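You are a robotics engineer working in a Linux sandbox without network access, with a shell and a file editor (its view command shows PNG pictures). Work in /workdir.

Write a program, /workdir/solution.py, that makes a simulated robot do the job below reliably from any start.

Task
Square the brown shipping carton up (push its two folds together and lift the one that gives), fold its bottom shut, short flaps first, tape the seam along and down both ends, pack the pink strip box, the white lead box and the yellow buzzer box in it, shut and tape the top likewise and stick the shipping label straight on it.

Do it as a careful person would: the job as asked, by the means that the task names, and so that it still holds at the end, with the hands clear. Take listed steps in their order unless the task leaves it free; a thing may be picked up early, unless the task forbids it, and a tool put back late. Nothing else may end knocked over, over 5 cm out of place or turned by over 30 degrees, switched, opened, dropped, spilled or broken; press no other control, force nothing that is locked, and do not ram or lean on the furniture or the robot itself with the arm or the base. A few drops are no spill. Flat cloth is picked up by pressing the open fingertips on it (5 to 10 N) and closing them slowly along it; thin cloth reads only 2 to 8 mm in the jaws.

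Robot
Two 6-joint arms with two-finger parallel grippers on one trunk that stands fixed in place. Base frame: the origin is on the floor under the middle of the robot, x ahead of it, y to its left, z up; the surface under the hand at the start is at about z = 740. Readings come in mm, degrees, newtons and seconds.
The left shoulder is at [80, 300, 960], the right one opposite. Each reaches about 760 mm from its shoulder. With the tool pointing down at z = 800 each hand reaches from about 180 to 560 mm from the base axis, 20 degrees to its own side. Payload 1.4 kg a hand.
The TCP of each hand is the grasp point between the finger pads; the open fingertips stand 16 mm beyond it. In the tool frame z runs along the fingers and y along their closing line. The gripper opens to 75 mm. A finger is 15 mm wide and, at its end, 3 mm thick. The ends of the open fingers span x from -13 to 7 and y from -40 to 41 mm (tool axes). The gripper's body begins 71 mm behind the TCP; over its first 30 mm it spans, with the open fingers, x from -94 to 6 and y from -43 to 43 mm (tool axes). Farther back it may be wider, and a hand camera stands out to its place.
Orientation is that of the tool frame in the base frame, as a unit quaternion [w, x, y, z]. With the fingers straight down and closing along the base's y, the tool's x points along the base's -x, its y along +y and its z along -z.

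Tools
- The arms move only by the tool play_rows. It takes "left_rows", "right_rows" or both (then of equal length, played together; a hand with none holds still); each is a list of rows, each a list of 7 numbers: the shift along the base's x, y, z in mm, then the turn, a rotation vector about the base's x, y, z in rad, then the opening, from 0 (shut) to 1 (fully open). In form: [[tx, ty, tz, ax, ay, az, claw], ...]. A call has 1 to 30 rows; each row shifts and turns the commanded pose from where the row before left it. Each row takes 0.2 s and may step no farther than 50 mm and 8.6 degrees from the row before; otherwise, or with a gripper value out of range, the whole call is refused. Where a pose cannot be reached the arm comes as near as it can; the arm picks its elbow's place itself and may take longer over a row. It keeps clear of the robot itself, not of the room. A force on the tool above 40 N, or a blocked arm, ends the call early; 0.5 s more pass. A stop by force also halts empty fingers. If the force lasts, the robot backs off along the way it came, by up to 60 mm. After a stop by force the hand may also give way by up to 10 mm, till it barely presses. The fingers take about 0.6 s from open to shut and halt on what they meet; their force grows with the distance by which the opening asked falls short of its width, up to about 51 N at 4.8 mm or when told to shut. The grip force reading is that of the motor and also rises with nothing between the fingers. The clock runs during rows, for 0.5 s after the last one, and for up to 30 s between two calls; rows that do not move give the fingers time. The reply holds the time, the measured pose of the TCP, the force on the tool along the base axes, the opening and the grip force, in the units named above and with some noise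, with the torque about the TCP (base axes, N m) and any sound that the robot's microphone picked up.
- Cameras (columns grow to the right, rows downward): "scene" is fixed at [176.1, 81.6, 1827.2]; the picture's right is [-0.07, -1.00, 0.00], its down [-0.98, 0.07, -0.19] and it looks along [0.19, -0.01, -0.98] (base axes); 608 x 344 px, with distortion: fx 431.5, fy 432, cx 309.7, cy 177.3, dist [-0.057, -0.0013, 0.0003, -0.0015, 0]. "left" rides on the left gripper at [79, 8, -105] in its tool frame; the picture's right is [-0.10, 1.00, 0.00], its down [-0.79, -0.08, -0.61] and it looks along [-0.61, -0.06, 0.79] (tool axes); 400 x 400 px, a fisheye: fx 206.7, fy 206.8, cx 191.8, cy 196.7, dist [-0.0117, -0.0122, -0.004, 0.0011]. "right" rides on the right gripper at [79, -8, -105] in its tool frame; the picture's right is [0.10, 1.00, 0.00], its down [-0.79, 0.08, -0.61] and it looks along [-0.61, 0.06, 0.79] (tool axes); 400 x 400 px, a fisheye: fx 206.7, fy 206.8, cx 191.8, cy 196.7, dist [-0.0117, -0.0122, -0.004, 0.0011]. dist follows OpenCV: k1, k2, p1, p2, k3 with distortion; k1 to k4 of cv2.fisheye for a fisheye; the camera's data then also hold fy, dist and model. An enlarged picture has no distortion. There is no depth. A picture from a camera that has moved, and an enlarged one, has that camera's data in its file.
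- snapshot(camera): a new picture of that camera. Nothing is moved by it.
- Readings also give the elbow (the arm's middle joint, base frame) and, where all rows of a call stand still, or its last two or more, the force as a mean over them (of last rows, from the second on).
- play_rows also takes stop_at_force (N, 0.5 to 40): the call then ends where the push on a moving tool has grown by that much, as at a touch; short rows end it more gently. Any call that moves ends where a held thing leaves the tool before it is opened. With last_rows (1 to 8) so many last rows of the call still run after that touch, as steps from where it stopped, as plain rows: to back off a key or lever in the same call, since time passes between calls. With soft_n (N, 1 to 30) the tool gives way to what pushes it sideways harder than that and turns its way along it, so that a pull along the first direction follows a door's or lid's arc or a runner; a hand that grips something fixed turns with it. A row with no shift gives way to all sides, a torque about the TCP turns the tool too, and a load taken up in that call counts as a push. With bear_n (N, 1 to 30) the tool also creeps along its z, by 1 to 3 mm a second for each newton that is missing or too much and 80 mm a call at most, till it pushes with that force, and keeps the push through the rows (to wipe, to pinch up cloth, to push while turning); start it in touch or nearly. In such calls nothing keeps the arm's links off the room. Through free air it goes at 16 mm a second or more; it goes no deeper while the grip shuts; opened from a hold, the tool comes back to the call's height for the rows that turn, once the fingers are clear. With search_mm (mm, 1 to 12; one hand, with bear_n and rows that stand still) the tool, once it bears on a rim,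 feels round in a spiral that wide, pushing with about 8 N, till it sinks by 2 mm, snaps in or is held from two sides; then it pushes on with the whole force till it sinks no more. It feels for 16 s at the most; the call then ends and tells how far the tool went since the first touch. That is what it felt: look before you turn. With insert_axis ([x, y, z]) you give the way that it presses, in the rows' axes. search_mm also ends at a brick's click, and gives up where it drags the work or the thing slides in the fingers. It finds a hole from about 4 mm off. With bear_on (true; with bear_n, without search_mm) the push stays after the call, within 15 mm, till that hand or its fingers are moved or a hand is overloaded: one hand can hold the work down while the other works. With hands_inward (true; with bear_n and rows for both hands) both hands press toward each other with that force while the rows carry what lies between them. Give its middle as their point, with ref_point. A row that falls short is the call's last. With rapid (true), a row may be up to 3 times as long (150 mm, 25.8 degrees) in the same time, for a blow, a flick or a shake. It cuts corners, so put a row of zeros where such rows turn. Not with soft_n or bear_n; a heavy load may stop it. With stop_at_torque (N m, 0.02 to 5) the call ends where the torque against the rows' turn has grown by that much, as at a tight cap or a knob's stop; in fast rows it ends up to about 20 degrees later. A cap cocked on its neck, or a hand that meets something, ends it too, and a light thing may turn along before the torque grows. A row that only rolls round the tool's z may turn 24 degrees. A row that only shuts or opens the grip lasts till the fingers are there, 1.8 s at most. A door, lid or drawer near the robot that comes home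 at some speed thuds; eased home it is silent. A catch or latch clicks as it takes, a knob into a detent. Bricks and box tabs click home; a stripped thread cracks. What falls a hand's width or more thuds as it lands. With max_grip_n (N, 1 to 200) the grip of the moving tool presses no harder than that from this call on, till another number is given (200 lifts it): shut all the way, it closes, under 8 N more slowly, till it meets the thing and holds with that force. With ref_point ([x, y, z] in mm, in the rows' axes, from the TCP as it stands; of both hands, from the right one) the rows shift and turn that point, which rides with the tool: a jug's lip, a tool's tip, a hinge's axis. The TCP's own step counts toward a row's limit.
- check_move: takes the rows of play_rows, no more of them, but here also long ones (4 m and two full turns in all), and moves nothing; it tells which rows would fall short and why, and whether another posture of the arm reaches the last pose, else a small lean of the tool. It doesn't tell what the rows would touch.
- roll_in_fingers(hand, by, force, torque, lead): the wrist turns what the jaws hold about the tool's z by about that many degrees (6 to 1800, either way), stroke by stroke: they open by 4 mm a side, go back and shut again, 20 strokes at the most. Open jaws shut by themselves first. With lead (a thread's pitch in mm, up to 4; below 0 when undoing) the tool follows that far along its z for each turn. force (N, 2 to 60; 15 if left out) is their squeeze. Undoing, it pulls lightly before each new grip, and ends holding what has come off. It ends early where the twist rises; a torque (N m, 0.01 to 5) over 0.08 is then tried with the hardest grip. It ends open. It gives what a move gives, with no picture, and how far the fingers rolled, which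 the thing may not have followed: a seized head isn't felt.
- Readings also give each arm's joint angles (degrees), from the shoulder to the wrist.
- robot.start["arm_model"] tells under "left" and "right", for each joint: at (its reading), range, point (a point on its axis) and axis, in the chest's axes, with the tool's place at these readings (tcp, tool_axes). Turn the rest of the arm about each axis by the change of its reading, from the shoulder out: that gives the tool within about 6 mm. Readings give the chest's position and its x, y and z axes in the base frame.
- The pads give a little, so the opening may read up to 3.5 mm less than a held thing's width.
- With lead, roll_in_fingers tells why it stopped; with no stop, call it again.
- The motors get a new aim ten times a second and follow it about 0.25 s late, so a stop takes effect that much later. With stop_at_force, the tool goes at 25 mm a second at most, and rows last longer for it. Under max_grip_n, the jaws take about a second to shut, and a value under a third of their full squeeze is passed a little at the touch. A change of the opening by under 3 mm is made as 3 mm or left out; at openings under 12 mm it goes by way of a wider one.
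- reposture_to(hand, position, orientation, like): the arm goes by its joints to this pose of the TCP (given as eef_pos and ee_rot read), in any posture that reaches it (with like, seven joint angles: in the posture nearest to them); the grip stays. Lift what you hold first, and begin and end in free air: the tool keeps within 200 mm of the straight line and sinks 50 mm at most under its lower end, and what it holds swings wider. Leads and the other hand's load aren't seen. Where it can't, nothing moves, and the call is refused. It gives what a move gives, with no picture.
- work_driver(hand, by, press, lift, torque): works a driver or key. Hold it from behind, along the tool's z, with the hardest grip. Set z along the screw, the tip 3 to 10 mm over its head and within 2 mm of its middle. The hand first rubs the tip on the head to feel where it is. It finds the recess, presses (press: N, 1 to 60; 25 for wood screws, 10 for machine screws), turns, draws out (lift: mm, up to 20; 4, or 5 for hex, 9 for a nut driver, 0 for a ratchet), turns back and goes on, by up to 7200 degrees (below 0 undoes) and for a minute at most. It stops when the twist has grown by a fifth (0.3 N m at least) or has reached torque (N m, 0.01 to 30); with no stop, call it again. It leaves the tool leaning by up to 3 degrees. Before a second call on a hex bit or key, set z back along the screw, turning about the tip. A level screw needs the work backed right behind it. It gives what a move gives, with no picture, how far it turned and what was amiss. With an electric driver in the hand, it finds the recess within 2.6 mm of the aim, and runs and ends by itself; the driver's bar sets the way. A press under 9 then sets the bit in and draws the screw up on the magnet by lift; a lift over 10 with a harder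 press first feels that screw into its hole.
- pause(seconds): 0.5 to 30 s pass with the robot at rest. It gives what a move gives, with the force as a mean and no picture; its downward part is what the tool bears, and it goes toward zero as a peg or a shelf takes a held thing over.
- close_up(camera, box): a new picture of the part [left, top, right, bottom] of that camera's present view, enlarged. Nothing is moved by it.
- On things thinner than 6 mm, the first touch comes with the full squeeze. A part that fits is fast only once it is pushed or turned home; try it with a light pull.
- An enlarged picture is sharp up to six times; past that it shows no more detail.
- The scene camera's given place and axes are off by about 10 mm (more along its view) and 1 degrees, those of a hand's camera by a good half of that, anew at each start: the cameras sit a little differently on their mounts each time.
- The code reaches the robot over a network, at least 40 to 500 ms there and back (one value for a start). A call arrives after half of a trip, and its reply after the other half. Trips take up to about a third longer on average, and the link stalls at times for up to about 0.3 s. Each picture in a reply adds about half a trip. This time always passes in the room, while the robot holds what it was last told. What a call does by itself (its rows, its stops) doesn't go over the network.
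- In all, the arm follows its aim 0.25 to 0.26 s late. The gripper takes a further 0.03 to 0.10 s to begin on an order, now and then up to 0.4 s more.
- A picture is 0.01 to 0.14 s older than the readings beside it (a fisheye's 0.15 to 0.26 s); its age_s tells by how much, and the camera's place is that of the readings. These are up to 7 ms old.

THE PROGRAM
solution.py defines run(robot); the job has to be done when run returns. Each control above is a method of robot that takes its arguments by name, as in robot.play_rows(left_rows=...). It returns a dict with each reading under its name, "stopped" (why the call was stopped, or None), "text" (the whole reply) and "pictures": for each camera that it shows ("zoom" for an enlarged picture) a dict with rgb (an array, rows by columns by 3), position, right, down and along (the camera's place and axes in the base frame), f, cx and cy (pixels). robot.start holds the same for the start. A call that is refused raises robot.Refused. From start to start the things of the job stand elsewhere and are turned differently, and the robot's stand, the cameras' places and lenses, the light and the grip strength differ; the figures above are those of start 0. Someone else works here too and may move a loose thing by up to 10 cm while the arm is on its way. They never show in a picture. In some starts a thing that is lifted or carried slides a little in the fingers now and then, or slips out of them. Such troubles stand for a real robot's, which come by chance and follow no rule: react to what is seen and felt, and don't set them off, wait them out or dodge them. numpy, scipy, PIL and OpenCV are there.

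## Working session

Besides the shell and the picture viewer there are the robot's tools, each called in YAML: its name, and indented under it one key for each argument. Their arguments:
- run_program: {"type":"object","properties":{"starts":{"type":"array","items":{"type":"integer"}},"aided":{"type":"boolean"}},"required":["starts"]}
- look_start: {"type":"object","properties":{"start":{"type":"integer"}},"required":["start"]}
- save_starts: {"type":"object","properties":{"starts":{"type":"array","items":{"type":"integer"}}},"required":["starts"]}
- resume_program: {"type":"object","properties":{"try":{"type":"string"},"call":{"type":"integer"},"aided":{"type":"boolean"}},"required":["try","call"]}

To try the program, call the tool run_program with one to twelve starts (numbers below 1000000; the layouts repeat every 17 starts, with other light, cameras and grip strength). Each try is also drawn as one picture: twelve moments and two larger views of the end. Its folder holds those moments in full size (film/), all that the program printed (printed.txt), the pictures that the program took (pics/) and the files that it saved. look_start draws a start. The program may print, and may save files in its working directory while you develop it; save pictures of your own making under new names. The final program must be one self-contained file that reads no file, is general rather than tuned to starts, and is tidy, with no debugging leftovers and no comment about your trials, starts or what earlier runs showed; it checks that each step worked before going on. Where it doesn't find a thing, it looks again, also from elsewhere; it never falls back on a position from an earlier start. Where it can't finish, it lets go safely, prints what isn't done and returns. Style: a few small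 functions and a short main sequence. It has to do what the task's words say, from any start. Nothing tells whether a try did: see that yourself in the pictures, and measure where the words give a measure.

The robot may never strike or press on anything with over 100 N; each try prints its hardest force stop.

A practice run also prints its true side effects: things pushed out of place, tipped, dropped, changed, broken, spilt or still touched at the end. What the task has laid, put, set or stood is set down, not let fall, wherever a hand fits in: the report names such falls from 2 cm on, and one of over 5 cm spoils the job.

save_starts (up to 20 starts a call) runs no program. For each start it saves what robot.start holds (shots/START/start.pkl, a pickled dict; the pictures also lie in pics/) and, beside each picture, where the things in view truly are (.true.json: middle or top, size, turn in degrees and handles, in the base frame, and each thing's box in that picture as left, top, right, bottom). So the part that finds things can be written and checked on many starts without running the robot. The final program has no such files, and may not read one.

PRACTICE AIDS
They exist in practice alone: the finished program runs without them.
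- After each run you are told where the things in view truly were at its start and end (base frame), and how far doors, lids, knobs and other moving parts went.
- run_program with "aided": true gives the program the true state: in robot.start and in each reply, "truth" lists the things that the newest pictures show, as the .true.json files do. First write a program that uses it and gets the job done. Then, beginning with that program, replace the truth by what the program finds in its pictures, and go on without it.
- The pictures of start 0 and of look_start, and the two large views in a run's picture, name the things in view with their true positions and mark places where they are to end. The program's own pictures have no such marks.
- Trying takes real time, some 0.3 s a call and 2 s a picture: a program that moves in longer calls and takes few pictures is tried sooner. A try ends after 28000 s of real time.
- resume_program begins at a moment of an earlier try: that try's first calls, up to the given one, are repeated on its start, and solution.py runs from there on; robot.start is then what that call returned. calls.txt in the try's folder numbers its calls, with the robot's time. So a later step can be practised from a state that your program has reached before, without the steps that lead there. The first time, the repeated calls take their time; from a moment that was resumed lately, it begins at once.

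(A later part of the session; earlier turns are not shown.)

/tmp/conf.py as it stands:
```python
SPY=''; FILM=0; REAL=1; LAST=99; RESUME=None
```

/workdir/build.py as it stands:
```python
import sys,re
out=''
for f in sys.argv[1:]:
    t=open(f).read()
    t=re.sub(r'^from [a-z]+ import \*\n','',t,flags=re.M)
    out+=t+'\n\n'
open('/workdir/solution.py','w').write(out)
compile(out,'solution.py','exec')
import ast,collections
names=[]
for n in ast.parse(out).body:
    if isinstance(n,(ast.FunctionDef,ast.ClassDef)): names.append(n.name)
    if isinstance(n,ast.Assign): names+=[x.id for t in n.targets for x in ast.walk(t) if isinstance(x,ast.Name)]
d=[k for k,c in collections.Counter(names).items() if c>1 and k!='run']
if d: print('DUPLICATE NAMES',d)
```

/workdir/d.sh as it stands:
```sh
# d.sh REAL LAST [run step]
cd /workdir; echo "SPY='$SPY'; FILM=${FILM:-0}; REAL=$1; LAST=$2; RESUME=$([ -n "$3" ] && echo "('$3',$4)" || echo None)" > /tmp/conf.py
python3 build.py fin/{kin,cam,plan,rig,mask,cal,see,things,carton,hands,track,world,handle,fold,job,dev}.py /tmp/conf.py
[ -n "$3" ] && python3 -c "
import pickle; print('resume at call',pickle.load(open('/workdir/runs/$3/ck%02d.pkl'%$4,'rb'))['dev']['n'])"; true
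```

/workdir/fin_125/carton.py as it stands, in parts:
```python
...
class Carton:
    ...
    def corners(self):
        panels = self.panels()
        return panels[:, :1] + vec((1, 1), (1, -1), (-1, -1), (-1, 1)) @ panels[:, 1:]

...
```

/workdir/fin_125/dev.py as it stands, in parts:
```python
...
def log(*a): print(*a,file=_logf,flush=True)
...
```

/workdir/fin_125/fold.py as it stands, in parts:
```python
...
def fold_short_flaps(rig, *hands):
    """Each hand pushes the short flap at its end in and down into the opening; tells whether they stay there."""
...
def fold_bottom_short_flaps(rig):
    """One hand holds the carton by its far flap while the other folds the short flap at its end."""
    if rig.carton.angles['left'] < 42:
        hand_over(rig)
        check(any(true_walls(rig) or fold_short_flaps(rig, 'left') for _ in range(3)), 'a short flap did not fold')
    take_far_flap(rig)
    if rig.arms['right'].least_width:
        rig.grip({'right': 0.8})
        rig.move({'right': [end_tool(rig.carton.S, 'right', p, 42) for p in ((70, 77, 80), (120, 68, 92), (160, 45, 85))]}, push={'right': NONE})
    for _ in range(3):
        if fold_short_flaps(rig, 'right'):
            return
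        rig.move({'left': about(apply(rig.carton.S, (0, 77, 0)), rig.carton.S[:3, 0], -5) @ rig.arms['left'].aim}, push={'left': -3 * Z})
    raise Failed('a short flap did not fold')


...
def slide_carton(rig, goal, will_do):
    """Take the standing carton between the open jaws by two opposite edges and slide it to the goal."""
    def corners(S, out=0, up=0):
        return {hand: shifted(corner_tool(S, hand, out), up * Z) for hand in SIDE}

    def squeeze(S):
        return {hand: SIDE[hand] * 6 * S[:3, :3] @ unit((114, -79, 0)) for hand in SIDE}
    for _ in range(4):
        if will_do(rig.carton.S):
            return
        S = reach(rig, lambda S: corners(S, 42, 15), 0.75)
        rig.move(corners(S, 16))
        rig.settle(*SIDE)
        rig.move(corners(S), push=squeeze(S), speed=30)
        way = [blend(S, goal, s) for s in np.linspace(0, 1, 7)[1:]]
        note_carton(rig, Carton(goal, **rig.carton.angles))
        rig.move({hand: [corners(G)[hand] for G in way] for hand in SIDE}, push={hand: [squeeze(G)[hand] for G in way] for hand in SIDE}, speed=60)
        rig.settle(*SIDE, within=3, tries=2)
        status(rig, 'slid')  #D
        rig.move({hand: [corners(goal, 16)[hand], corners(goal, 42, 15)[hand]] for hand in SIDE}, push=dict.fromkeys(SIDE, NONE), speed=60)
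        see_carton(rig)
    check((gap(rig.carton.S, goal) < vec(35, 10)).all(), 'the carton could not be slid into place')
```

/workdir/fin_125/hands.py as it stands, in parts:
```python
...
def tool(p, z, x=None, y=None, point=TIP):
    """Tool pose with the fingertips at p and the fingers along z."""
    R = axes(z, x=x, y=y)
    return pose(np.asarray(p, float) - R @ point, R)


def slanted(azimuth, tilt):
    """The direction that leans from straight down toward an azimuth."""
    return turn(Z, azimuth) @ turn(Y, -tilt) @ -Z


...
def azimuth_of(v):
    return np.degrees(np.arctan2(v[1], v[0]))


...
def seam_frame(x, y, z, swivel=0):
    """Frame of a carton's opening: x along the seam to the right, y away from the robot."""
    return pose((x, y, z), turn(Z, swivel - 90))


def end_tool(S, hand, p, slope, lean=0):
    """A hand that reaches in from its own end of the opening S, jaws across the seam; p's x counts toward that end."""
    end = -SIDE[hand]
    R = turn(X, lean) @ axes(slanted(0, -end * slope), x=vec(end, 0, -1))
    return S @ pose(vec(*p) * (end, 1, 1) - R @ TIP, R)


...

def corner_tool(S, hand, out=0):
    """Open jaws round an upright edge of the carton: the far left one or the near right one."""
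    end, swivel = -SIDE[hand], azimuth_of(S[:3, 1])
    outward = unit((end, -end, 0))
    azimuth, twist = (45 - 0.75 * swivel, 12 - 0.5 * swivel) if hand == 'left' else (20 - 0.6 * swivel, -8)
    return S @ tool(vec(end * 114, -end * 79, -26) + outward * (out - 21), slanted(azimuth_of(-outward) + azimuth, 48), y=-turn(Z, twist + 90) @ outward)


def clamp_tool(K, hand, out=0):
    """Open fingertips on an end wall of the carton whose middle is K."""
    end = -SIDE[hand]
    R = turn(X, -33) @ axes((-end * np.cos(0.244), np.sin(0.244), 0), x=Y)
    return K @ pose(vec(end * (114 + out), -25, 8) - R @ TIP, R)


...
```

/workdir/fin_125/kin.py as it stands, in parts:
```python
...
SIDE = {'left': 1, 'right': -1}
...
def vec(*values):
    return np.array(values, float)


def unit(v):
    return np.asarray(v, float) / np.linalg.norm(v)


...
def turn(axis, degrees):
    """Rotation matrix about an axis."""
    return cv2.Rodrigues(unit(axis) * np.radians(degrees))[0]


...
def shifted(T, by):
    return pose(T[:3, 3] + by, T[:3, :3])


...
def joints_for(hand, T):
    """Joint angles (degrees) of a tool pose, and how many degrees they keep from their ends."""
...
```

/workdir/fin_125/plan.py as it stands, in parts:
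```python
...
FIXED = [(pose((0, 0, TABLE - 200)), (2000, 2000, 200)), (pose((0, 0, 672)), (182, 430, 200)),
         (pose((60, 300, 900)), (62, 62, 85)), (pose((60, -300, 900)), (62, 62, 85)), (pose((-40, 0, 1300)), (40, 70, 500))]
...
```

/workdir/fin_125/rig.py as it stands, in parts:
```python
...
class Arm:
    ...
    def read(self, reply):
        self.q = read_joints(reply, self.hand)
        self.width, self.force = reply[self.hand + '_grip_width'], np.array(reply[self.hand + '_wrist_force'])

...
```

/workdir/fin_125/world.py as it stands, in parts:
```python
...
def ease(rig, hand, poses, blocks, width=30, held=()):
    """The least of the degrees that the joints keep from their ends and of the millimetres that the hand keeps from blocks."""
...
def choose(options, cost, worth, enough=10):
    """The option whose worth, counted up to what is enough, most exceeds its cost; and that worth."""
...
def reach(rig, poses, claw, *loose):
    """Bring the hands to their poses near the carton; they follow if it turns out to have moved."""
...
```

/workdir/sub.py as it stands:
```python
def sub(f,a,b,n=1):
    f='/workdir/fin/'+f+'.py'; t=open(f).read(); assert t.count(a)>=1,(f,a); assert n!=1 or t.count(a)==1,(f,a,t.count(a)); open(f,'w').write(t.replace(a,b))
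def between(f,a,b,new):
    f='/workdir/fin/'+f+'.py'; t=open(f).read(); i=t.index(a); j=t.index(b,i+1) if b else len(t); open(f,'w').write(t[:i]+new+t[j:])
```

```bash
cd /workdir; python3 - <<'E'
from sub import *
between('hands','def corner_tool','def clamp_tool','''def corner_tool(S, hand, out=0, shy=0):
    """Open jaws round an upright edge of the carton: the far left one, or the near right one, where shy keeps the hand off the robot's trunk."""
    end, swivel = -SIDE[hand], azimuth_of(S[:3, 1])
    outward = unit((end, -end, 0))
    azimuth, twist, tilt = (45 - 0.75 * swivel, 12 - 0.5 * swivel, 48) if hand == 'left' else (20 - 0.6 * swivel + 25 * shy, -8, 48 - 13 * shy)
    return S @ tool(vec(end * 114, -end * 79, -26) + outward * (out - 21), slanted(azimuth_of(-outward) + azimuth, tilt), y=-turn(Z, twist + 90) @ outward)


''')
sub('fold',"shifted(corner_tool(S, hand, out), up * Z)","shifted(corner_tool(S, hand, out, shy), up * Z)")
sub('fold',"""            return
        S = reach(rig, lambda S: corners(S, 42, 15), 0.75)""","""            return
        shy = choose((0, 0.5, 1), lambda s: 6 * s, lambda s: ease(rig, 'right', [corner_tool(S, 'right', 42, s) for S in (rig.carton.S, goal)], FIXED, 56))[0]
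        log('shy', shy)  #D
        S = reach(rig, lambda S: corners(S, 42, 15), 0.75)""")
E
grep -n "MISHAP\|FAILED\|CRASH\|DONE\|STOP\|ANCHOR\|UNREACH\|TIGHT\|^==\|site" runs/124_start39/log.txt | cut -c1-170 | awk '{k=$0; sub(/^[0-9]+:/,"",k); k=substr(k,1,14); if(k!=p)print; p=k}' | head -50;  sed -n '/== 2/,/== 3/p' runs/124_start39/log.txt | cut -c1-170 | head -40
```

```text
1:== 0 survey call 0 t0
12:== 1 erect call 88 t139
45:site (0, -20, 7) worth 10
51:STOP stopped in row 5 (right hand): the force on the tool passed its limit at 40 N (the readings are from after the stop); the commanded pose is now the measured one [
67:site (0, 0, 0) worth 10
72:== 2 fold_bottom_short_flaps call 263 t416
93:UNREACHABLE right [ 423.6 -295.2 1012.9] (array([ -11.5,   25.6,   68.9,   95.3,   41.1, -104.6]), np.float64(-7.2585777907747655))
94:MISHAP the right hand cannot reach its place call 381
95:UNREACHABLE right [ 460.4 -212.1 1052. ] (array([  1. ,  33.7,  47.1,  97.9,  42.8, -87.8]), np.float64(-9.944422720039697))
113:== 3 fold_long_flaps call 428 t657
114:site (0, 0, 0) worth 10
129:== 4 tape_seam call 484 t743
130:site (0, 0, 0) worth 10
146:UNREACHABLE right [ 462.4 -656.3  884. ] (array([-50.6,  73.5,  13.8,  90.7,  14.9,  97.8]), np.float64(-4.2369514623728985))
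147:STOP  [('right', '4', '6.0')] []
150:ANCHOR right False [ 0.2 -3.3 -0.6 -2.6  2.5 -0.1] time: 873.7
176:== 5 turn_over call 637 t999
177:site (0, 0, 0) worth 10
190:site (-20, 0, 0) worth 10
195:== 6 pack call 729 t1138
235:== 7 fold_top_short_flaps call 830 t1287
241:== 8 fold_long_flaps call 847 t1321
244:site (10, -20, -5) worth 10
259:== 9 tape_seam call 909 t1416
260:site (0, 0, 0) worth 10
273:UNREACHABLE right [ 463.4 -656.7  884. ] (array([-50.5,  73.4,  13.8,  90.3,  14.8,  99.5]), np.float64(-2.4438206959748037))
277:STOP stopped in row 3 (right hand): the arm was blocked; the commanded pose is now the measured one [] []
278:STOP  [('right', '1', '25.0')] []
984:STOP stopped in row 2 (right hand): the arm was blocked; the commanded pose is now the measured one [('right', '1', '16.0')] []
991:STOP  [('right', '7', '10.0')] []
1091:MISHAP the tape does not hold the seam call 1826
1092:STOP  [('right', '1', '12.0')] []
1101:UNREACHABLE right [ 564.9 -245.6  982.1] (array([  -0.4,   61.9,   13.8,  107.4,   33.8, -108.2]), np.float64(-44.69385552710691))
1102:STOP  [('right', '1', '39.0')] []
1104:ANCHOR right False [0.1 0.3 1.3 1.  2.  0.7] time: 2567.5
1119:site (0, 0, 0) worth 10
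1125:UNREACHABLE right [ 452.2 -770.6  834.8] (array([-58.6,  80.9,  13.8,  58.2,  43.8, -53.5]), np.float64(-2.2300000000000892))
1129:MISHAP the right hand cannot reach its place call 1884
1130:UNREACHABLE right [ 410.5 -764.1  875.9] (array([-62. ,  75.7,  13.8,  71.3,  45.2, -58. ]), np.float64(-5.740568695413796))
1139:site (0, 0, 0) worth 10
1141:UNREACHABLE right [ 453.  -770.6  834.9] (array([-58.5,  80.9,  13.8,  58. ,  43.7, -53.3]), np.float64(-2.2300000000000004))
1145:MISHAP the right hand cannot reach its place call 1909
1146:UNREACHABLE right [ 406.6 -759.5  878.9] (array([-62.1,  75.2,  13.8,  73.2,  45. , -57.4]), np.float64(-6.252223198481556))
1155:site (0, 0, 0) worth 10
1157:UNREACHABLE right [ 453.1 -770.3  834.9] (array([-58.5,  80.9,  13.8,  58.1,  43.7, -53.4]), np.float64(-2.230000000000045))
1161:MISHAP the right hand cannot reach its place call 1934
1162:UNREACHABLE right [ 406.1 -760.5  877.4] (array([-62.2,  75.4,  13.8,  73.2,  45.1, -57.8]), np.float64(-6.815243125778305))
1163:FAILED the right hand cannot reach its place call 1942
== 2 fold_bottom_short_flaps call 263 t416
   #15 t427 slr [413.9  12.3 918. ] yaw -0.5 tip 0 w=38 n=0 f=0 l=0 r=0 fit 0.42 | off [2.6 1.3] -0.2  tip 0
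   flap t436 r at [ 462.9 -102.1  974.5] err [ 2.1 -1.8  0.6] 0.5deg F [6.4 0.4 2.2] w 2.6
   #16 t442 slr [415.    9.1 918. ] yaw -0.2 tip 0 w=37 n=0 f=0 l=0 r=0 fit 0.36 | off [ 3.4 -1.4] 0.3  tip 0
   #17 t459 slr [388.2 -27.8 918. ] yaw -0.7 tip 0 w=69 n=0 f=0 l=0 r=0 fit 0.39 | off [2.4 0.8] 0.4  tip 0
   #18 t476 slr [384.5 -58.4 918. ] yaw -1.4 tip 0 w=94 n=0 f=0 l=0 r=0 fit 0.30 | off [3.  1.2] 0.2  tip 0
   #19 t483 slr [381.2 -54.7 918. ] yaw 1.1 tip 0 w=82 n=0 f=0 l=0 r=0 fit 0.34 | off [2.7 1. ] 0.9  tip 1
   #20 t492 slr [381.5 -55.7 918. ] yaw 0.3 tip 0 w=80 n=0 f=0 l=1 r=0 fit 0.35 | off [3.2 0.2] 0.1  tip 1
    short by 18
   #21 t507 slr [383.1 -83.2 918. ] yaw -0.4 tip 0 w=97 n=0 f=0 l=-0 r=0 fit 0.26 | off [3.5 1.4] 0.5  tip 0
   #22 t514 slr [382.1 -79.3 918. ] yaw 0.2 tip 0 w=76 n=0 f=0 l=-0 r=0 fit 0.35 | off [2.8 1.8] 0.4  tip 0
   #23 t523 slr [382.6 -82.6 918. ] yaw 0.5 tip 0 w=74 n=0 f=0 l=-2 r=0 fit 0.36 | off [ 3.1 -1.5] 0.4  tip 0
    short by 22
   #24 t538 slr [ 382.9 -111.6  918. ] yaw -0.0 tip 0 w=96 n=0 f=0 l=-1 r=0 fit 0.28 | off [ 3.7 -0.3] 0.4  tip 0
   #25 t544 slr [ 384.5 -119.3  918. ] yaw -0.6 tip 0 w=84 n=0 f=0 l=-1 r=0 fit 0.33 | off [3.7 0. ] -0.2  tip 1
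   #26 t554 slr [ 384.1 -121.1  918. ] yaw -0.2 tip 0 w=82 n=0 f=0 l=-2 r=0 fit 0.31 | off [ 3.3 -1.8] 0.2  tip 1
    short by -1
   short t566 l at [387.2 -58.  905.2] err [3.6 0.2 4.3] 1.1deg F [ 2.  -2.4  2.9] w 0.0
   #27 t572 slr [ 379.1 -121.5  918. ] yaw -0.2 tip 0 w=87 n=0 f=0 l=59 r=0 fit 0.40 | off [3.  1.6] 0.4  tip 0
   #28 t579 slr [ 380.1 -121.9  918. ] yaw -0.5 tip 0 w=87 n=0 f=3 l=59 r=0 fit 0.39 | off [3.8 1.2] -0.0  tip 0
   flap t584 l at [462.5 -19.3 976.3] err [ 2.5 -0.7  1.4] 0.4deg F [-5.6  2.1 -0.8] w 2.7
UNREACHABLE right [ 423.6 -295.2 1012.9] (array([ -11.5,   25.6,   68.9,   95.3,   41.1, -104.6]), np.float64(-7.2585777907747655))
MISHAP the right hand cannot reach its place call 381
UNREACHABLE right [ 460.4 -212.1 1052. ] (array([  1. ,  33.7,  47.1,  97.9,  42.8, -87.8]), np.float64(-9.944422720039697))
   #29 t603 sr [ 382.7 -121.2  918. ] yaw -0.3 tip 0 w=84 n=-1 f=3 l=61 r=1 fit 0.50 | off [2.1 1.8] 0.0  tip 0
    gun score 1.90
   #30 t603 gun [ 520. -613.] 13 ['s', 'r']
    label score 2.42
   #31 t603 label [ 549. -447.] -6 err [-1.6  3.7] -0.0 ['s', 'r']
    pink score 2.82
   #32 t603 pink [315. 353.] 141 err [ 0.9 -0.4] 0.5 ['l']
    white score 1.87
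   #33 t603 white [435. 371.] 160 err [-0.  -0.6] -0.6 ['s', 'l']
    yellow score 3.16
   #34 t603 yellow [637. 353.] 0 err [-1.6 -3.5] 0.2 ['s']
   #35 t621 slr [ 383.6 -122.3  918. ] yaw -0.5 tip 0 w=84 n=-1 f=3 l=61 r=1 fit 0.42 | off [3.  0.8] -0.2  tip 0
   flap t628 l at [467.2 -21.1 976.1] err [ 3.7 -2.1  1.2] 0.9deg F [-6.  2.  0.] w 2.6
   #36 t637 slr [ 388.8 -121.4  918. ] yaw -0.6 tip 0 w=85 n=-1 f=3 l=61 r=1 fit 0.39 | off [2.2 2.3] -0.2  tip 0
    short by 2
   short t652 r at [ 391.9 -198.7  899.7] err [ 4.2  2.5 -1.2] 1.5deg F [-0.5  1.8  3.8] w 0.0
```

```bash
cd /workdir; sed -n '/== 1 /,/== 2/p' runs/124_start49/log.txt | grep -v "span\|score\|arrived\|  grip" | cut -c1-190 | tail -52
```

```text
   squared t287 r at [305.5 -83.2 904.8] err [-6.2 -1.3 -2.5] 1.9deg F [-3.  -3.5 -0.5] w 12.1
   left off t290 l at [317.5 217.3 754.4] err [ 2.1 -1.1 -0.6] 0.7deg F [-3.3 -1.   1.5] w 0.0
   left off t290 r at [308.9 -85.3 901.1] err [-2.9 -3.3 -3.2] 1.8deg F [-0.8 -1.4  9.3] w 12.5
   #12 t293 slr [297.4  45.3 818.9] yaw -2.3 tip 0 w=88 n=0 f=0 l=0 r=0 fit 0.46 | off [0.7 0.2] -0.0  tip 0
site (-10, 0, 0) worth 10
UNREACHABLE left [202.5 116.  915.9] (array([-87.2, -50.9, 178.2,  -8.4,  39.8,  52.5]), np.float64(-3.153384680721672))
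   #13 t304 slr [297.6  46.1 818.9] yaw -2.6 tip 0 w=87 n=0 f=0 l=0 r=0 fit 0.46 | off [0.9 0.8] -0.3  tip 0
UNREACHABLE left [227.5 108.3 904.9] (array([-75.3, -37.6, 180.3, -27.7,  28.9,  59.2]), np.float64(-5.304873597787406))
UNREACHABLE left [250.2  95.1 899.6] (array([-67.8, -21.6, 178.5, -43.3,  22.1,  62.6]), np.float64(-3.5215570503941365))
UNREACHABLE left [260.2  94.6 912.8] (array([-64.3, -26.8, 175.9, -36.1,  18.8,  64.1]), np.float64(-0.9150853560506675))
   flap t312 l at [329.9  92.8 978.9] err [2.3 1.2 3.2] 1.3deg F [-2.8  1.7 -1.4] w 0.0
MISHAP the flap was not caught call 248
   #14 t326 s [299.7  28.1 793.5] yaw -7.4 tip 0 w=41 n=0 f=0 l=0 r=0 fit 0.49 | off [-0.9  1.7] -0.2  tip 0
   #15 t328 gun [ 347. -435.] -2 err [-1.   0.4] -0.9 ['s', 'r']
   #16 t328 label [ 460. -288.] 1 err [-1.4  1.8] 0.2 ['s', 'r']
   #17 t328 pink [353. 473.] 0 err [ 0.  -2.3] 0.4 ['s', 'l']
   #18 t328 white None ['s', 'l']
camera left (-180, 15, 40, 230) 10 0.97
   #19 t337 white [240. 386.] 59 err [-0.1 -0.5] 0.0 ['s', 'l']
   #20 t337 yellow [412. 384.] 94 err [-0.1 -0.3] -2.0 ['s', 'l']
site (-60, 0, 0) worth -4
STOP  [('right', '9', '12.0')] []
STOP  [('right', '1', '14.0')] []
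   #21 t352 slr [301.2  27.6 792.2] yaw -7.6 tip 0 w=40 n=0 f=0 l=0 r=0 fit 0.45 | off [0.6 1.2] -0.5  tip 0
   drawn t362 l at [323.9  65.3 768.4] err [-2.6  2.9  1.6] 0.8deg F [-1.1 -2.7  7.3] w 0.0
   drawn t362 r at [ 328.2 -128.   769.5] err [-18.2   3.7   2.7] 4.6deg F [-0.6 -1.4  1.6] w 0.0
   #22 t367 slr [286.6  -7.8 751.2] yaw 5.2 tip 0 w=5 n=0 f=0 l=0 r=0 fit 0.36 | off [-1.3  0.4] -0.4  tip 0
ANCHOR right False [ 0.1 -1.1  0.8 -1.   1.   0.1] time: 373.4
left_eef_pos: [291.3, 205.3, 797.5]
left_ee_rot: [0.017, -0.033, 0.962, -0.272]
left_wrist_force: [2.5, -0.7, -2.4]
left_torque: [0.09, 0.01, -0.01]
left_grip_width: 0.0
left_grasp_force: 
   #23 t378 slr [286.1  -6.7 752. ] yaw 5.6 tip 0 w=6 n=0 f=0 l=0 r=0 fit 0.32 | off [-1.8  1.5] -0.1  tip 0
   touch t387 l at [282.5 200.1 754.2] err [-5.9 -0.4 -0.9] 1.3deg F [-0.4  3.1  8.3] w 0.0
   touch t387 r at [ 321.  -212.2  771.8] err [ -3.4 -17.8  16.2] 6.0deg F [-13.9 -14.9  28.4] w 12.1
   squared t400 l at [286.4 191.7 754.6] err [-2.  -8.8 -0.5] 3.4deg F [0.3 0.5 4.1] w 0.0
   squared t400 r at [304.3 -48.4 910.8] err [-6.3  5.6  3.5] 2.2deg F [-4.6 -4.5  3.4] w 12.1
   left off t403 l at [286.3 245.  754.8] err [ 2.3 -0.2 -0.2] 0.6deg F [-2.7 -1.4  2.2] w 0.0
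   left off t403 r at [306.9 -47.8 911.1] err [-3.7  6.2  6.8] 2.3deg F [ 0.1 -0.7 11.3] w 11.3
   #24 t406 slr [285.3  68.1 819. ] yaw 6.2 tip 0 w=89 n=0 f=0 l=0 r=0 fit 0.45 | off [1.5 0.3] -0.0  tip 0
site (-10, 0, 0) worth 10
STOP  [('left', '1', '8.0')] []
   #25 t416 slr [285.4  68.5 819. ] yaw 6.2 tip 0 w=89 n=0 f=0 l=0 r=0 fit 0.46 | off [1.6 0.7] -0.0  tip 0
UNREACHABLE left [215.3 118.2 904.9] (array([-86. , -33.7, 177.1, -21.1,  46.1,  47.4]), np.float64(-2.093569060646388))
UNREACHABLE left [230.8 111.7 899.8] (array([-79.8, -25.7, 177.5, -32.5,  40.7,  51.8]), np.float64(-2.493686411824399))
UNREACHABLE left [240.8 112.7 913. ] (array([-75.7, -31.5, 175.6, -26.4,  37.2,  54.3]), np.float64(-0.6252047885651848))
   flap t424 l at [307.4 120.1 973.7] err [-0.5  0.1 -2.1] 1.8deg F [-1.6  2.4 -2.2] w 2.7
   stood t438 l at [452.6   7.8 975.3] err [ 0.6 -2.2  2.3] 0.9deg F [-2.9  0.6  1.5] w 2.7
   #26 t440 slr [398.2  23.2 918. ] yaw -0.6 tip 0 w=46 n=0 f=0 l=0 r=0 fit 0.41 | off [2.3 1.1] -1.1  tip 0
== 2 fold_bottom_short_flaps call 352 t440
```

```bash
cd /workdir; python3 - <<'E'
from sub import *
sub('fold',"[end_tool(rig.carton.S, 'right', p, 42) for p in ((70, 77, 80), (120, 68, 92), (160, 45, 85))]","[end_tool(rig.carton.S, 'right', p[:3], 42, p[3]) for p in ((70, 77, 80, 5), (120, 68, 92, 12), (160, 45, 85, 15))]")
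sub('fold',"fold_short_flaps(rig, 'left') for _ in range(3))","fold_short_flaps(rig, 'left') for _ in range(4))")
E
cat > /tmp/a6.py <<'E'
import os
os.environ['MODS']='kin cam plan rig mask cal see things carton hands track world handle fold job'
exec(open('/workdir/L.py').read())
np.set_printoptions(precision=0,suppress=True,linewidth=200)
for y in(-40,-122):
  S=seam_frame(380,y,918)
  for p in((70, 77, 80, 5), (120, 68, 92, 12), (160, 45, 85, 15)): print(y,joints_for('right',end_tool(S,'right',p[:3],42,p[3])))
E
python3 /tmp/a6.py; python3 dry.py 9 | cut -c1-150 | grep -v "^    "; bash d.sh 1 99; rm -rf fin_125; cp -r fin fin_126
```

```text
-40 (array([ 14.,  23.,  75.,  65.,  39., -71.]), np.float64(22.675809659913313))
-40 (array([  8.,  14.,  85.,  63.,  40., -80.]), np.float64(25.06902480451))
-40 (array([  2.,   7.,  95.,  62.,  42., -88.]), np.float64(25.997453010495555))
-122 (array([  2.,  23.,  74.,  76.,  42., -87.]), np.float64(11.942807177628595))
-122 (array([ -5.,  17.,  80.,  76.,  43., -97.]), np.float64(12.062921464261805))
-122 (array([ -13.,   12.,   88.,   77.,   44., -107.]), np.float64(10.64272662204067))
#### layout 9 edge 135 wall 556 foot [480.  33.]
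= erect cpu 1 t 98
parking white (0, 0, 20, -12) 10
parking pink (180, 0, 0, 0) 10
site (-60, -40, 0) worth 9
site (-10, 0, 0) worth 10
= fold_bottom_short_flaps cpu 0 t 152
= fold_long_flaps cpu 0 t 199
site (-20, -20, 0) worth 10
= tape_seam cpu 4 t 333
site (-30, -60, -8) worth -1
shy 0
camera left (-60, 62, 0, 230) 10 0.99
camera right (80, 35, -40, 230) 10 0.76
= turn_over cpu 1 t 385
site (-40, 0, 0) worth 10
shy 0
site (-10, 0, 0) worth 10
= pack cpu 1 t 469
= fold_top_short_flaps cpu 0 t 488
= fold_long_flaps cpu 1 t 541
site (-30, -80, -10) worth 10
= tape_seam cpu 3 t 675
site (-30, 0, -4) worth -3
shy 1
camera left (-40, 62, 0, 230) 10 0.99
camera right (100, 50, 0, 230) 10 0.89
= stick_label cpu 1 t 769
label grip (0, 30) 10
site (-30, 0, 0) worth 10
shy 0.5
camera left (-100, 62, 0, 230) 10 0.99
camera right (80, 62, 0, 230) 10 0.99
end t 776 calls 381
```

run_program:
  starts: [51,53,55,56,57,58,59,60,63,64,66,67]
  aided: true

```text
start 51: the program ran to its end; ended at 1217 s after 1011 calls; force stops 0; side effects: none; picture: runs/126_start51/film.png
truly, at the start (base frame, mm): brown shipping carton middle [392.0, 86.0, 742.0], turned -87.0 degrees; pink strip box middle [420.0, 270.0, 758.0], turned 171.0 degrees; brown shipping carton inside top [348.0, 84.0, 818.0], turned -87.0 degrees; white lead box middle [317.0, 406.0, 759.0], turned -175.0 degrees; yellow buzzer box middle [477.0, 471.0, 757.0], turned 65.0 degrees; shipping label middle [613.0, -229.0, 815.0], turned -101.0 degrees; brown shipping carton back bottom flap middle [311.0, -68.0, 751.0], turned to 0.0 degrees (shut 90.0, open 0.0); brown shipping carton front bottom flap middle [303.0, 81.0, 742.0], turned to 0.0 degrees (shut 90.0, open 0.0); brown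 shipping carton left bottom flap middle [306.0, 117.0, 748.0], turned to 0.0 degrees (shut 90.0, open 0.0); brown shipping carton back wall middle [400.0, -64.0, 751.0], turned to 178.0 degrees (shut 90.0, open 0.0); brown shipping carton left wall middle [390.0, 121.0, 748.0], turned to 2.0 degrees (shut 90.0, open 0.0); brown shipping carton back top flap middle [489.0, -59.0, 751.0], turned to 0.0 degrees (shut 90.0, open 0.0); brown shipping carton front top flap middle [481.0, 91.0, 742.0], turned to 0.0 degrees (shut 90.0, open 0.0); brown shipping carton left top flap middle [475.0, 126.0, 748.0], turned to 0.0 degrees (shut 90.0, open 0.0)
truly, at the end (base frame, mm): brown shipping carton middle [482.0, 41.0, 792.0], turned -82.0 degrees; shipping label middle [379.0, 30.0, 845.0], turned 5.0 degrees; brown shipping carton left top flap middle [398.0, 101.0, 839.0], turned to 89.8 degrees (shut 90.0, open 0.0); brown shipping carton left wall middle [391.0, 138.0, 792.0], turned to 87.4 degrees (shut 90.0, open 0.0); brown shipping carton right top flap middle [414.0, -46.0, 839.0], turned to 89.8 degrees (shut 90.0, open 0.0); brown shipping carton right wall middle [421.0, -84.0, 792.0], turned to 87.4 degrees (shut 90.0, open 0.0); red tape gun middle [542.0, -392.0, 769.0], turned -10.0 degrees; brown shipping carton back top flap middle [368.0, 19.0, 843.0], turned to 90.1 degrees (shut 90.0, open 0.0); brown shipping carton front top flap middle [444.0, 36.0, 843.0], turned to 90.1 degrees (shut 90.0, open 0.0); label feeder middle [638.0, -234.0, 777.0], turned -101.0 degrees; brown shipping carton back wall middle [331.0, 14.0, 792.0], turned to 92.6 degrees (shut 90.0, open 0.0)
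truly, parts that move: brown shipping carton back bottom flap turns from 90 (shut) to 0 (open) degrees: 0 at the start, -6.4 to 90.3 on the way, 90 at the end; brown shipping carton front bottom flap turns from 90 (shut) to 0 (open) degrees: 0 at the start, -1.6 to 90.3 on the way, 90 at the end; brown shipping carton left bottom flap turns from 90 (shut) to 0 (open) degrees: 0 at the start, 0 to 122.6 on the way, 89.7 at the end; brown shipping carton back wall turns from 90 (shut) to 0 (open) degrees: 178 at the start, 62.8 to 178 on the way, 92.6 at the end; brown shipping carton left wall turns from 90 (shut) to 0 (open) degrees: 2 at the start, 2 to 117.2 on the way, 87.4 at the end; brown shipping carton back top flap turns from 90 (shut) to 0 (open) degrees: 0 at the start, -2.7 to 90.3 on the way, 90.1 at the end; brown shipping carton front top flap turns from 90 (shut) to 0 (open) degrees: 0 at the start, -7.6 to 90.3 on the way, 90.1 at the end; brown shipping carton left top flap turns from 90 (shut) to 0 (open) degrees: 0 at the start, -1.4 to 125.7 on the way, 89.8 at the end

start 53: the program ran to its end; ended at 1456 s after 1087 calls; force stops 0; side effects: none; picture: runs/126_start53/film.png
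truly, at the start (base frame, mm): pink strip box middle [428.0, 278.0, 758.0], turned 28.0 degrees; brown shipping carton inside top [414.0, -21.0, 818.0], turned -72.0 degrees; white lead box middle [602.0, 291.0, 759.0], turned 30.0 degrees; yellow buzzer box middle [696.0, 48.0, 757.0], turned 9.0 degrees; shipping label middle [652.0, -299.0, 815.0], turned -115.0 degrees; brown shipping carton left bottom flap middle [365.0, 0.0, 748.0], turned to 0.0 degrees (shut 90.0, open 0.0); brown shipping carton front bottom flap middle [372.0, -35.0, 742.0], turned to 0.0 degrees (shut 90.0, open 0.0); brown shipping carton back bottom flap middle [418.0, -178.0, 751.0], turned to 0.0 degrees (shut 90.0, open 0.0); brown shipping carton left wall middle [446.0, 26.0, 748.0], turned to 2.0 degrees (shut 90.0, open 0.0); brown shipping carton back wall middle [502.0, -150.0, 751.0], turned to 178.0 degrees (shut 90.0, open 0.0); brown shipping carton left top flap middle [527.0, 52.0, 748.0], turned to 0.0 degrees (shut 90.0, open 0.0); brown shipping carton front top flap middle [541.0, 19.0, 742.0], turned to 0.0 degrees (shut 90.0, open 0.0); brown shipping carton back top flap middle [587.0, -123.0, 751.0], turned to 0.0 degrees (shut 90.0, open 0.0)
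truly, at the end (base frame, mm): brown shipping carton middle [495.0, 6.0, 792.0], turned -88.0 degrees; shipping label middle [385.0, 3.0, 845.0], turned 0.0 degrees; brown shipping carton left top flap middle [417.0, 74.0, 839.0], turned to 89.8 degrees (shut 90.0, open 0.0); brown shipping carton left wall middle [414.0, 112.0, 792.0], turned to 87.4 degrees (shut 90.0, open 0.0); brown shipping carton right top flap middle [419.0, -74.0, 839.0], turned to 89.8 degrees (shut 90.0, open 0.0); brown shipping carton right wall middle [422.0, -112.0, 792.0], turned to 87.4 degrees (shut 90.0, open 0.0); brown shipping carton back top flap middle [380.0, -5.0, 843.0], turned to 90.1 degrees (shut 90.0, open 0.0); brown shipping carton front top flap middle [457.0, 4.0, 843.0], turned to 90.1 degrees (shut 90.0, open 0.0); brown shipping carton back wall middle [342.0, -6.0, 792.0], turned to 92.6 degrees (shut 90.0, open 0.0)
truly, parts that move: brown shipping carton left bottom flap turns from 90 (shut) to 0 (open) degrees: 0 at the start, 0 to 121.7 on the way, 89.7 at the end; brown shipping carton front bottom flap turns from 90 (shut) to 0 (open) degrees: 0 at the start, -1.6 to 90.3 on the way, 90 at the end; brown shipping carton back bottom flap turns from 90 (shut) to 0 (open) degrees: 0 at the start, -6.6 to 90.3 on the way, 90 at the end; brown shipping carton left wall turns from 90 (shut) to 0 (open) degrees: 2 at the start, 2 to 121 on the way, 87.4 at the end; brown shipping carton back wall turns from 90 (shut) to 0 (open) degrees: 178 at the start, 59 to 178 on the way, 92.6 at the end; brown shipping carton left top flap turns from 90 (shut) to 0 (open) degrees: 0 at the start, -1.8 to 125 on the way, 89.8 at the end; brown shipping carton front top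 flap turns from 90 (shut) to 0 (open) degrees: 0 at the start, -7.3 to 90.3 on the way, 90.1 at the end; brown shipping carton back top flap turns from 90 (shut) to 0 (open) degrees: 0 at the start, -1 to 90.3 on the way, 90.1 at the end

start 55: the program ran to its end; ended at 941 s after 833 calls; force stops 0; side effects: none; picture: runs/126_start55/film.png
truly, at the start (base frame, mm): pink strip box middle [332.0, 260.0, 758.0], turned -99.0 degrees; brown shipping carton inside top [307.0, -36.0, 818.0], turned -93.0 degrees; white lead box middle [472.0, 308.0, 759.0], turned -8.0 degrees; yellow buzzer box middle [512.0, 147.0, 757.0], turned 146.0 degrees; shipping label middle [500.0, -328.0, 815.0], turned -99.0 degrees; brown shipping carton back wall middle [343.0, -189.0, 751.0], turned to 178.0 degrees (shut 90.0, open 0.0); brown shipping carton back bottom flap middle [254.0, -184.0, 751.0], turned to 0.0 degrees (shut 90.0, open 0.0); brown shipping carton front bottom flap middle [263.0, -34.0, 742.0], turned to 0.0 degrees (shut 90.0, open 0.0); brown shipping carton left bottom flap middle [269.0, 1.0, 748.0], turned to 0.0 degrees (shut 90.0, open 0.0); brown shipping carton left wall middle [354.0, -4.0, 748.0], turned to 2.0 degrees (shut 90.0, open 0.0); brown shipping carton back top flap middle [432.0, -194.0, 751.0], turned to 0.0 degrees (shut 90.0, open 0.0); brown shipping carton front top flap middle [440.0, -44.0, 742.0], turned to 0.0 degrees (shut 90.0, open 0.0); brown shipping carton left top flap middle [438.0, -9.0, 748.0], turned to 0.0 degrees (shut 90.0, open 0.0); label feeder middle [525.0, -332.0, 777.0], turned -99.0 degrees
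truly, at the end (base frame, mm): brown shipping carton middle [454.0, 49.0, 792.0], turned -89.0 degrees; pink strip box middle [322.0, 403.0, 758.0], turned 1.0 degrees; brown shipping carton inside top [377.0, 47.0, 748.0], turned -89.0 degrees; white lead box middle [454.0, 409.0, 759.0], turned 120.0 degrees; yellow buzzer box middle [570.0, 443.0, 757.0], turned -179.0 degrees; shipping label middle [500.0, -328.0, 815.0], turned -99.0 degrees; brown shipping carton left top flap middle [374.0, 156.0, 877.0], turned to -0.2 degrees (shut 90.0, open 0.0); brown shipping carton right top flap middle [380.0, -68.0, 877.0], turned to 0.1 degrees (shut 90.0, open 0.0); brown shipping carton left wall middle [374.0, 156.0, 792.0], turned to 87.4 degrees (shut 90.0, open 0.0); label feeder middle [525.0, -332.0, 777.0], turned -99.0 degrees; brown shipping carton back top flap middle [301.0, 39.0, 881.0], turned to 1.1 degrees (shut 90.0, open 0.0); brown shipping carton right wall middle [379.0, -68.0, 792.0], turned to 87.4 degrees (shut 90.0, open 0.0); brown shipping carton front top flap middle [457.0, 49.0, 881.0], turned to -4.6 degrees (shut 90.0, open 0.0); red tape gun middle [545.0, -511.0, 769.0], turned 36.0 degrees; brown shipping carton left bottom flap middle [377.0, 118.0, 746.0], turned to 89.8 degrees (shut 90.0, open 0.0); brown shipping carton back wall middle [300.0, 39.0, 792.0], turned to 92.6 degrees (shut 90.0, open 0.0)
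truly, parts that move: brown shipping carton back wall turns from 90 (shut) to 0 (open) degrees: 178 at the start, 62 to 178 on the way, 92.6 at the end; brown shipping carton back bottom flap turns from 90 (shut) to 0 (open) degrees: 0 at the start, -6.5 to 90.3 on the way, 90.1 at the end; brown shipping carton front bottom flap turns from 90 (shut) to 0 (open) degrees: 0 at the start, -1.7 to 90.3 on the way, 90.1 at the end; brown shipping carton left bottom flap turns from 90 (shut) to 0 (open) degrees: 0 at the start, 0 to 123.3 on the way, 89.8 at the end; brown shipping carton left wall turns from 90 (shut) to 0 (open) degrees: 2 at the start, 2 to 118 on the way, 87.4 at the end; brown shipping carton back top flap turns from 90 (shut) to 0 (open) degrees: 0 at the start, -2 to 2.1 on the way, 1.1 at the end; brown shipping carton front top flap turns from 90 (shut) to 0 (open) degrees: 0 at the start, -7.5 to 2.1 on the way, -4.6 at the end; brown shipping carton left top flap turns from 90 (shut) to 0 (open) degrees: 0 at the start, -0.3 to 0 on the way, -0.2 at the end

start 56: the program ran to its end; ended at 1314 s after 1064 calls; force stops 0; side effects: none; picture: runs/126_start56/film.png
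truly, at the start (base frame, mm): pink strip box middle [435.0, 65.0, 758.0], turned 8.0 degrees; brown shipping carton inside top [352.0, -106.0, 818.0], turned -99.0 degrees; white lead box middle [459.0, 279.0, 759.0], turned 76.0 degrees; yellow buzzer box middle [647.0, 211.0, 757.0], turned -174.0 degrees; shipping label middle [565.0, -440.0, 815.0], turned -95.0 degrees; brown shipping carton back wall middle [373.0, -261.0, 751.0], turned to 178.0 degrees (shut 90.0, open 0.0); brown shipping carton back bottom flap middle [285.0, -248.0, 751.0], turned to 0.0 degrees (shut 90.0, open 0.0); brown shipping carton front bottom flap middle [308.0, -99.0, 742.0], turned to 0.0 degrees (shut 90.0, open 0.0); brown shipping carton left wall middle [401.0, -78.0, 748.0], turned to 2.0 degrees (shut 90.0, open 0.0); brown shipping carton left bottom flap middle [317.0, -65.0, 748.0], turned to 0.0 degrees (shut 90.0, open 0.0); brown shipping carton back top flap middle [461.0, -274.0, 751.0], turned to 0.0 degrees (shut 90.0, open 0.0); brown shipping carton front top flap middle [484.0, -126.0, 742.0], turned to 0.0 degrees (shut 90.0, open 0.0); brown shipping carton left top flap middle [485.0, -91.0, 748.0], turned to 0.0 degrees (shut 90.0, open 0.0); label feeder middle [591.0, -442.0, 777.0], turned -95.0 degrees; leaflet middle [729.0, -122.0, 873.0], turned -95.0 degrees
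truly, at the end (base frame, mm): brown shipping carton middle [488.0, 26.0, 792.0], turned -85.0 degrees; shipping label middle [382.0, 20.0, 845.0], turned 4.0 degrees; brown shipping carton left top flap middle [404.0, 94.0, 839.0], turned to 89.8 degrees (shut 90.0, open 0.0); brown shipping carton left wall middle [402.0, 133.0, 792.0], turned to 91.7 degrees (shut 90.0, open 0.0); brown shipping carton right top flap middle [419.0, -52.0, 839.0], turned to 89.8 degrees (shut 90.0, open 0.0); brown shipping carton right wall middle [421.0, -90.0, 792.0], turned to 91.7 degrees (shut 90.0, open 0.0); label feeder middle [591.0, -442.0, 777.0], turned -95.0 degrees; brown shipping carton back top flap middle [373.0, 20.0, 843.0], turned to 90.1 degrees (shut 90.0, open 0.0); brown shipping carton front top flap middle [450.0, 22.0, 843.0], turned to 90.1 degrees (shut 90.0, open 0.0); brown shipping carton back wall middle [335.0, 17.0, 792.0], turned to 88.3 degrees (shut 90.0, open 0.0)
truly, parts that move: brown shipping carton back wall turns from 90 (shut) to 0 (open) degrees: 178 at the start, 61.2 to 178 on the way, 88.3 at the end; brown shipping carton back bottom flap turns from 90 (shut) to 0 (open) degrees: 0 at the start, -7.2 to 90.3 on the way, 90 at the end; brown shipping carton front bottom flap turns from 90 (shut) to 0 (open) degrees: 0 at the start, -1.5 to 90.3 on the way, 90 at the end; brown shipping carton left wall turns from 90 (shut) to 0 (open) degrees: 2 at the start, 2 to 118.8 on the way, 91.7 at the end; brown shipping carton left bottom flap turns from 90 (shut) to 0 (open) degrees: 0 at the start, 0 to 125.5 on the way, 89.7 at the end; brown shipping carton back top flap turns from 90 (shut) to 0 (open) degrees: 0 at the start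, -2.7 to 90.3 on the way, 90.1 at the end; brown shipping carton front top flap turns from 90 (shut) to 0 (open) degrees: 0 at the start, -7.6 to 90.3 on the way, 90.1 at the end; brown shipping carton left top flap turns from 90 (shut) to 0 (open) degrees: 0 at the start, -0.9 to 126.8 on the way, 89.8 at the end

start 57: the program ran to its end; ended at 1364 s after 1101 calls; force stops 0; side effects: none; picture: runs/126_start57/film.png
truly, at the start (base frame, mm): pink strip box middle [410.0, 195.0, 758.0], turned -4.0 degrees; brown shipping carton inside top [455.0, 20.0, 818.0], turned -102.0 degrees; white lead box middle [444.0, 337.0, 759.0], turned -58.0 degrees; yellow buzzer box middle [650.0, 171.0, 757.0], turned -48.0 degrees; shipping label middle [605.0, -350.0, 815.0], turned -90.0 degrees; brown shipping carton left bottom flap middle [422.0, 63.0, 748.0], turned to 0.0 degrees (shut 90.0, open 0.0); brown shipping carton back bottom flap middle [380.0, -117.0, 751.0], turned to 0.0 degrees (shut 90.0, open 0.0); brown shipping carton front bottom flap middle [411.0, 29.0, 742.0], turned to 0.0 degrees (shut 90.0, open 0.0); brown shipping carton left wall middle [505.0, 45.0, 748.0], turned to 2.0 degrees (shut 90.0, open 0.0); brown shipping carton back wall middle [467.0, -136.0, 751.0], turned to 178.0 degrees (shut 90.0, open 0.0); brown shipping carton left top flap middle [589.0, 28.0, 748.0], turned to 0.0 degrees (shut 90.0, open 0.0); brown shipping carton back top flap middle [554.0, -154.0, 751.0], turned to 0.0 degrees (shut 90.0, open 0.0); brown shipping carton front top flap middle [585.0, -8.0, 742.0], turned to 0.0 degrees (shut 90.0, open 0.0)
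truly, at the end (base frame, mm): brown shipping carton middle [487.0, 40.0, 792.0], turned -83.0 degrees; shipping label middle [377.0, 22.0, 845.0], turned 6.0 degrees; brown shipping carton left top flap middle [404.0, 100.0, 839.0], turned to 89.8 degrees (shut 90.0, open 0.0); brown shipping carton left wall middle [398.0, 138.0, 792.0], turned to 87.4 degrees (shut 90.0, open 0.0); red tape gun middle [496.0, -482.0, 769.0], turned 10.0 degrees; brown shipping carton right top flap middle [418.0, -46.0, 839.0], turned to 89.8 degrees (shut 90.0, open 0.0); brown shipping carton right wall middle [424.0, -84.0, 792.0], turned to 87.4 degrees (shut 90.0, open 0.0); brown shipping carton back top flap middle [373.0, 19.0, 843.0], turned to 90.1 degrees (shut 90.0, open 0.0); label feeder middle [631.0, -350.0, 777.0], turned -90.0 degrees; brown shipping carton front top flap middle [449.0, 35.0, 843.0], turned to 90.1 degrees (shut 90.0, open 0.0); brown shipping carton back wall middle [335.0, 15.0, 792.0], turned to 92.6 degrees (shut 90.0, open 0.0)
truly, parts that move: brown shipping carton left bottom flap turns from 90 (shut) to 0 (open) degrees: 0 at the start, 0 to 119.3 on the way, 89.7 at the end; brown shipping carton back bottom flap turns from 90 (shut) to 0 (open) degrees: 0 at the start, -7 to 90.3 on the way, 90 at the end; brown shipping carton front bottom flap turns from 90 (shut) to 0 (open) degrees: 0 at the start, -1.3 to 90.3 on the way, 90 at the end; brown shipping carton left wall turns from 90 (shut) to 0 (open) degrees: 2 at the start, 2 to 120 on the way, 87.4 at the end; brown shipping carton back wall turns from 90 (shut) to 0 (open) degrees: 178 at the start, 60 to 178 on the way, 92.6 at the end; brown shipping carton left top flap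 turns from 90 (shut) to 0 (open) degrees: 0 at the start, -2.3 to 122.1 on the way, 89.8 at the end; brown shipping carton back top flap turns from 90 (shut) to 0 (open) degrees: 0 at the start, -1.6 to 90.3 on the way, 90.1 at the end; brown shipping carton front top flap turns from 90 (shut) to 0 (open) degrees: 0 at the start, -7.5 to 90.3 on the way, 90.1 at the end

start 58: the program ran to its end; ended at 1189 s after 1074 calls; force stops 0; side effects: none; picture: runs/126_start58/film.png
truly, at the start (base frame, mm): pink strip box middle [428.0, 331.0, 758.0], turned -49.0 degrees; brown shipping carton inside top [259.0, 68.0, 818.0], turned -70.0 degrees; white lead box middle [260.0, 283.0, 759.0], turned -154.0 degrees; yellow buzzer box middle [570.0, -63.0, 757.0], turned -151.0 degrees; shipping label middle [524.0, -335.0, 815.0], turned -85.0 degrees; brown shipping carton left top flap middle [368.0, 146.0, 748.0], turned to 0.0 degrees (shut 90.0, open 0.0); brown shipping carton left wall middle [288.0, 117.0, 748.0], turned to 2.0 degrees (shut 90.0, open 0.0); brown shipping carton front top flap middle [384.0, 115.0, 742.0], turned to 0.0 degrees (shut 90.0, open 0.0); red tape gun middle [381.0, -492.0, 769.0], turned 3.0 degrees; brown shipping carton left bottom flap middle [209.0, 87.0, 748.0], turned to 0.0 degrees (shut 90.0, open 0.0); brown shipping carton front bottom flap middle [217.0, 53.0, 742.0], turned to 0.0 degrees (shut 90.0, open 0.0); brown shipping carton back top flap middle [436.0, -26.0, 751.0], turned to 0.0 degrees (shut 90.0, open 0.0); brown shipping carton back wall middle [353.0, -57.0, 751.0], turned to 178.0 degrees (shut 90.0, open 0.0); brown shipping carton back bottom flap middle [269.0,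 -88.0, 751.0], turned to 0.0 degrees (shut 90.0, open 0.0); label feeder middle [550.0, -333.0, 777.0], turned -85.0 degrees; brown shipping carton right bottom flap middle [285.0, -119.0, 744.0], turned to -0.0 degrees (shut 90.0, open 0.0)
truly, at the end (base frame, mm): brown shipping carton middle [465.0, 44.0, 792.0], turned -90.0 degrees; pink strip box middle [424.0, 397.0, 758.0], turned -1.0 degrees; brown shipping carton inside top [388.0, 44.0, 748.0], turned -90.0 degrees; white lead box middle [261.0, 397.0, 759.0], turned 177.0 degrees; yellow buzzer box middle [570.0, 397.0, 757.0], turned 163.0 degrees; shipping label middle [524.0, -335.0, 815.0], turned -85.0 degrees; brown shipping carton left top flap middle [388.0, 152.0, 877.0], turned to -0.0 degrees (shut 90.0, open 0.0); red tape gun middle [397.0, -497.0, 769.0], turned 26.0 degrees; brown shipping carton right top flap middle [388.0, -71.0, 877.0], turned to -0.0 degrees (shut 90.0, open 0.0); brown shipping carton left wall middle [388.0, 152.0, 792.0], turned to 87.4 degrees (shut 90.0, open 0.0); label feeder middle [550.0, -333.0, 777.0], turned -85.0 degrees; brown shipping carton back top flap middle [312.0, 37.0, 881.0], turned to 1.2 degrees (shut 90.0, open 0.0); brown shipping carton right wall middle [387.0, -71.0, 792.0], turned to 87.4 degrees (shut 90.0, open 0.0); brown shipping carton front top flap middle [467.0, 44.0, 881.0], turned to -4.2 degrees (shut 90.0, open 0.0); brown shipping carton left bottom flap middle [389.0, 114.0, 746.0], turned to 89.8 degrees (shut 90.0, open 0.0); brown shipping carton back wall middle [311.0, 37.0, 792.0], turned to 92.6 degrees (shut 90.0, open 0.0)
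truly, parts that move: brown shipping carton left top flap turns from 90 (shut) to 0 (open) degrees: 0 at the start, 0 to 0 on the way, -0 at the end; brown shipping carton left wall turns from 90 (shut) to 0 (open) degrees: 2 at the start, 2 to 118.8 on the way, 87.4 at the end; brown shipping carton front top flap turns from 90 (shut) to 0 (open) degrees: 0 at the start, -7.4 to 6.2 on the way, -4.2 at the end; brown shipping carton left bottom flap turns from 90 (shut) to 0 (open) degrees: 0 at the start, 0 to 105.9 on the way, 89.8 at the end; brown shipping carton front bottom flap turns from 90 (shut) to 0 (open) degrees: 0 at the start, -3.9 to 90.3 on the way, 90.1 at the end; brown shipping carton back top flap turns from 90 (shut) to 0 (open) degrees: 0 at the start, -0.9 to 2.5 on the way, 1.2 at the end; brown shipping carton back wall turns from 90 (shut) to 0 (open) degrees: 178 at the start, 61.2 to 178 on the way, 92.6 at the end; brown shipping carton back bottom flap turns from 90 (shut) to 0 (open) degrees: 0 at the start, -6.7 to 90.3 on the way, 90.1 at the end

start 59: the program ran to its end; ended at 1248 s after 1066 calls; force stops 0; side effects: none; picture: runs/126_start59/film.png
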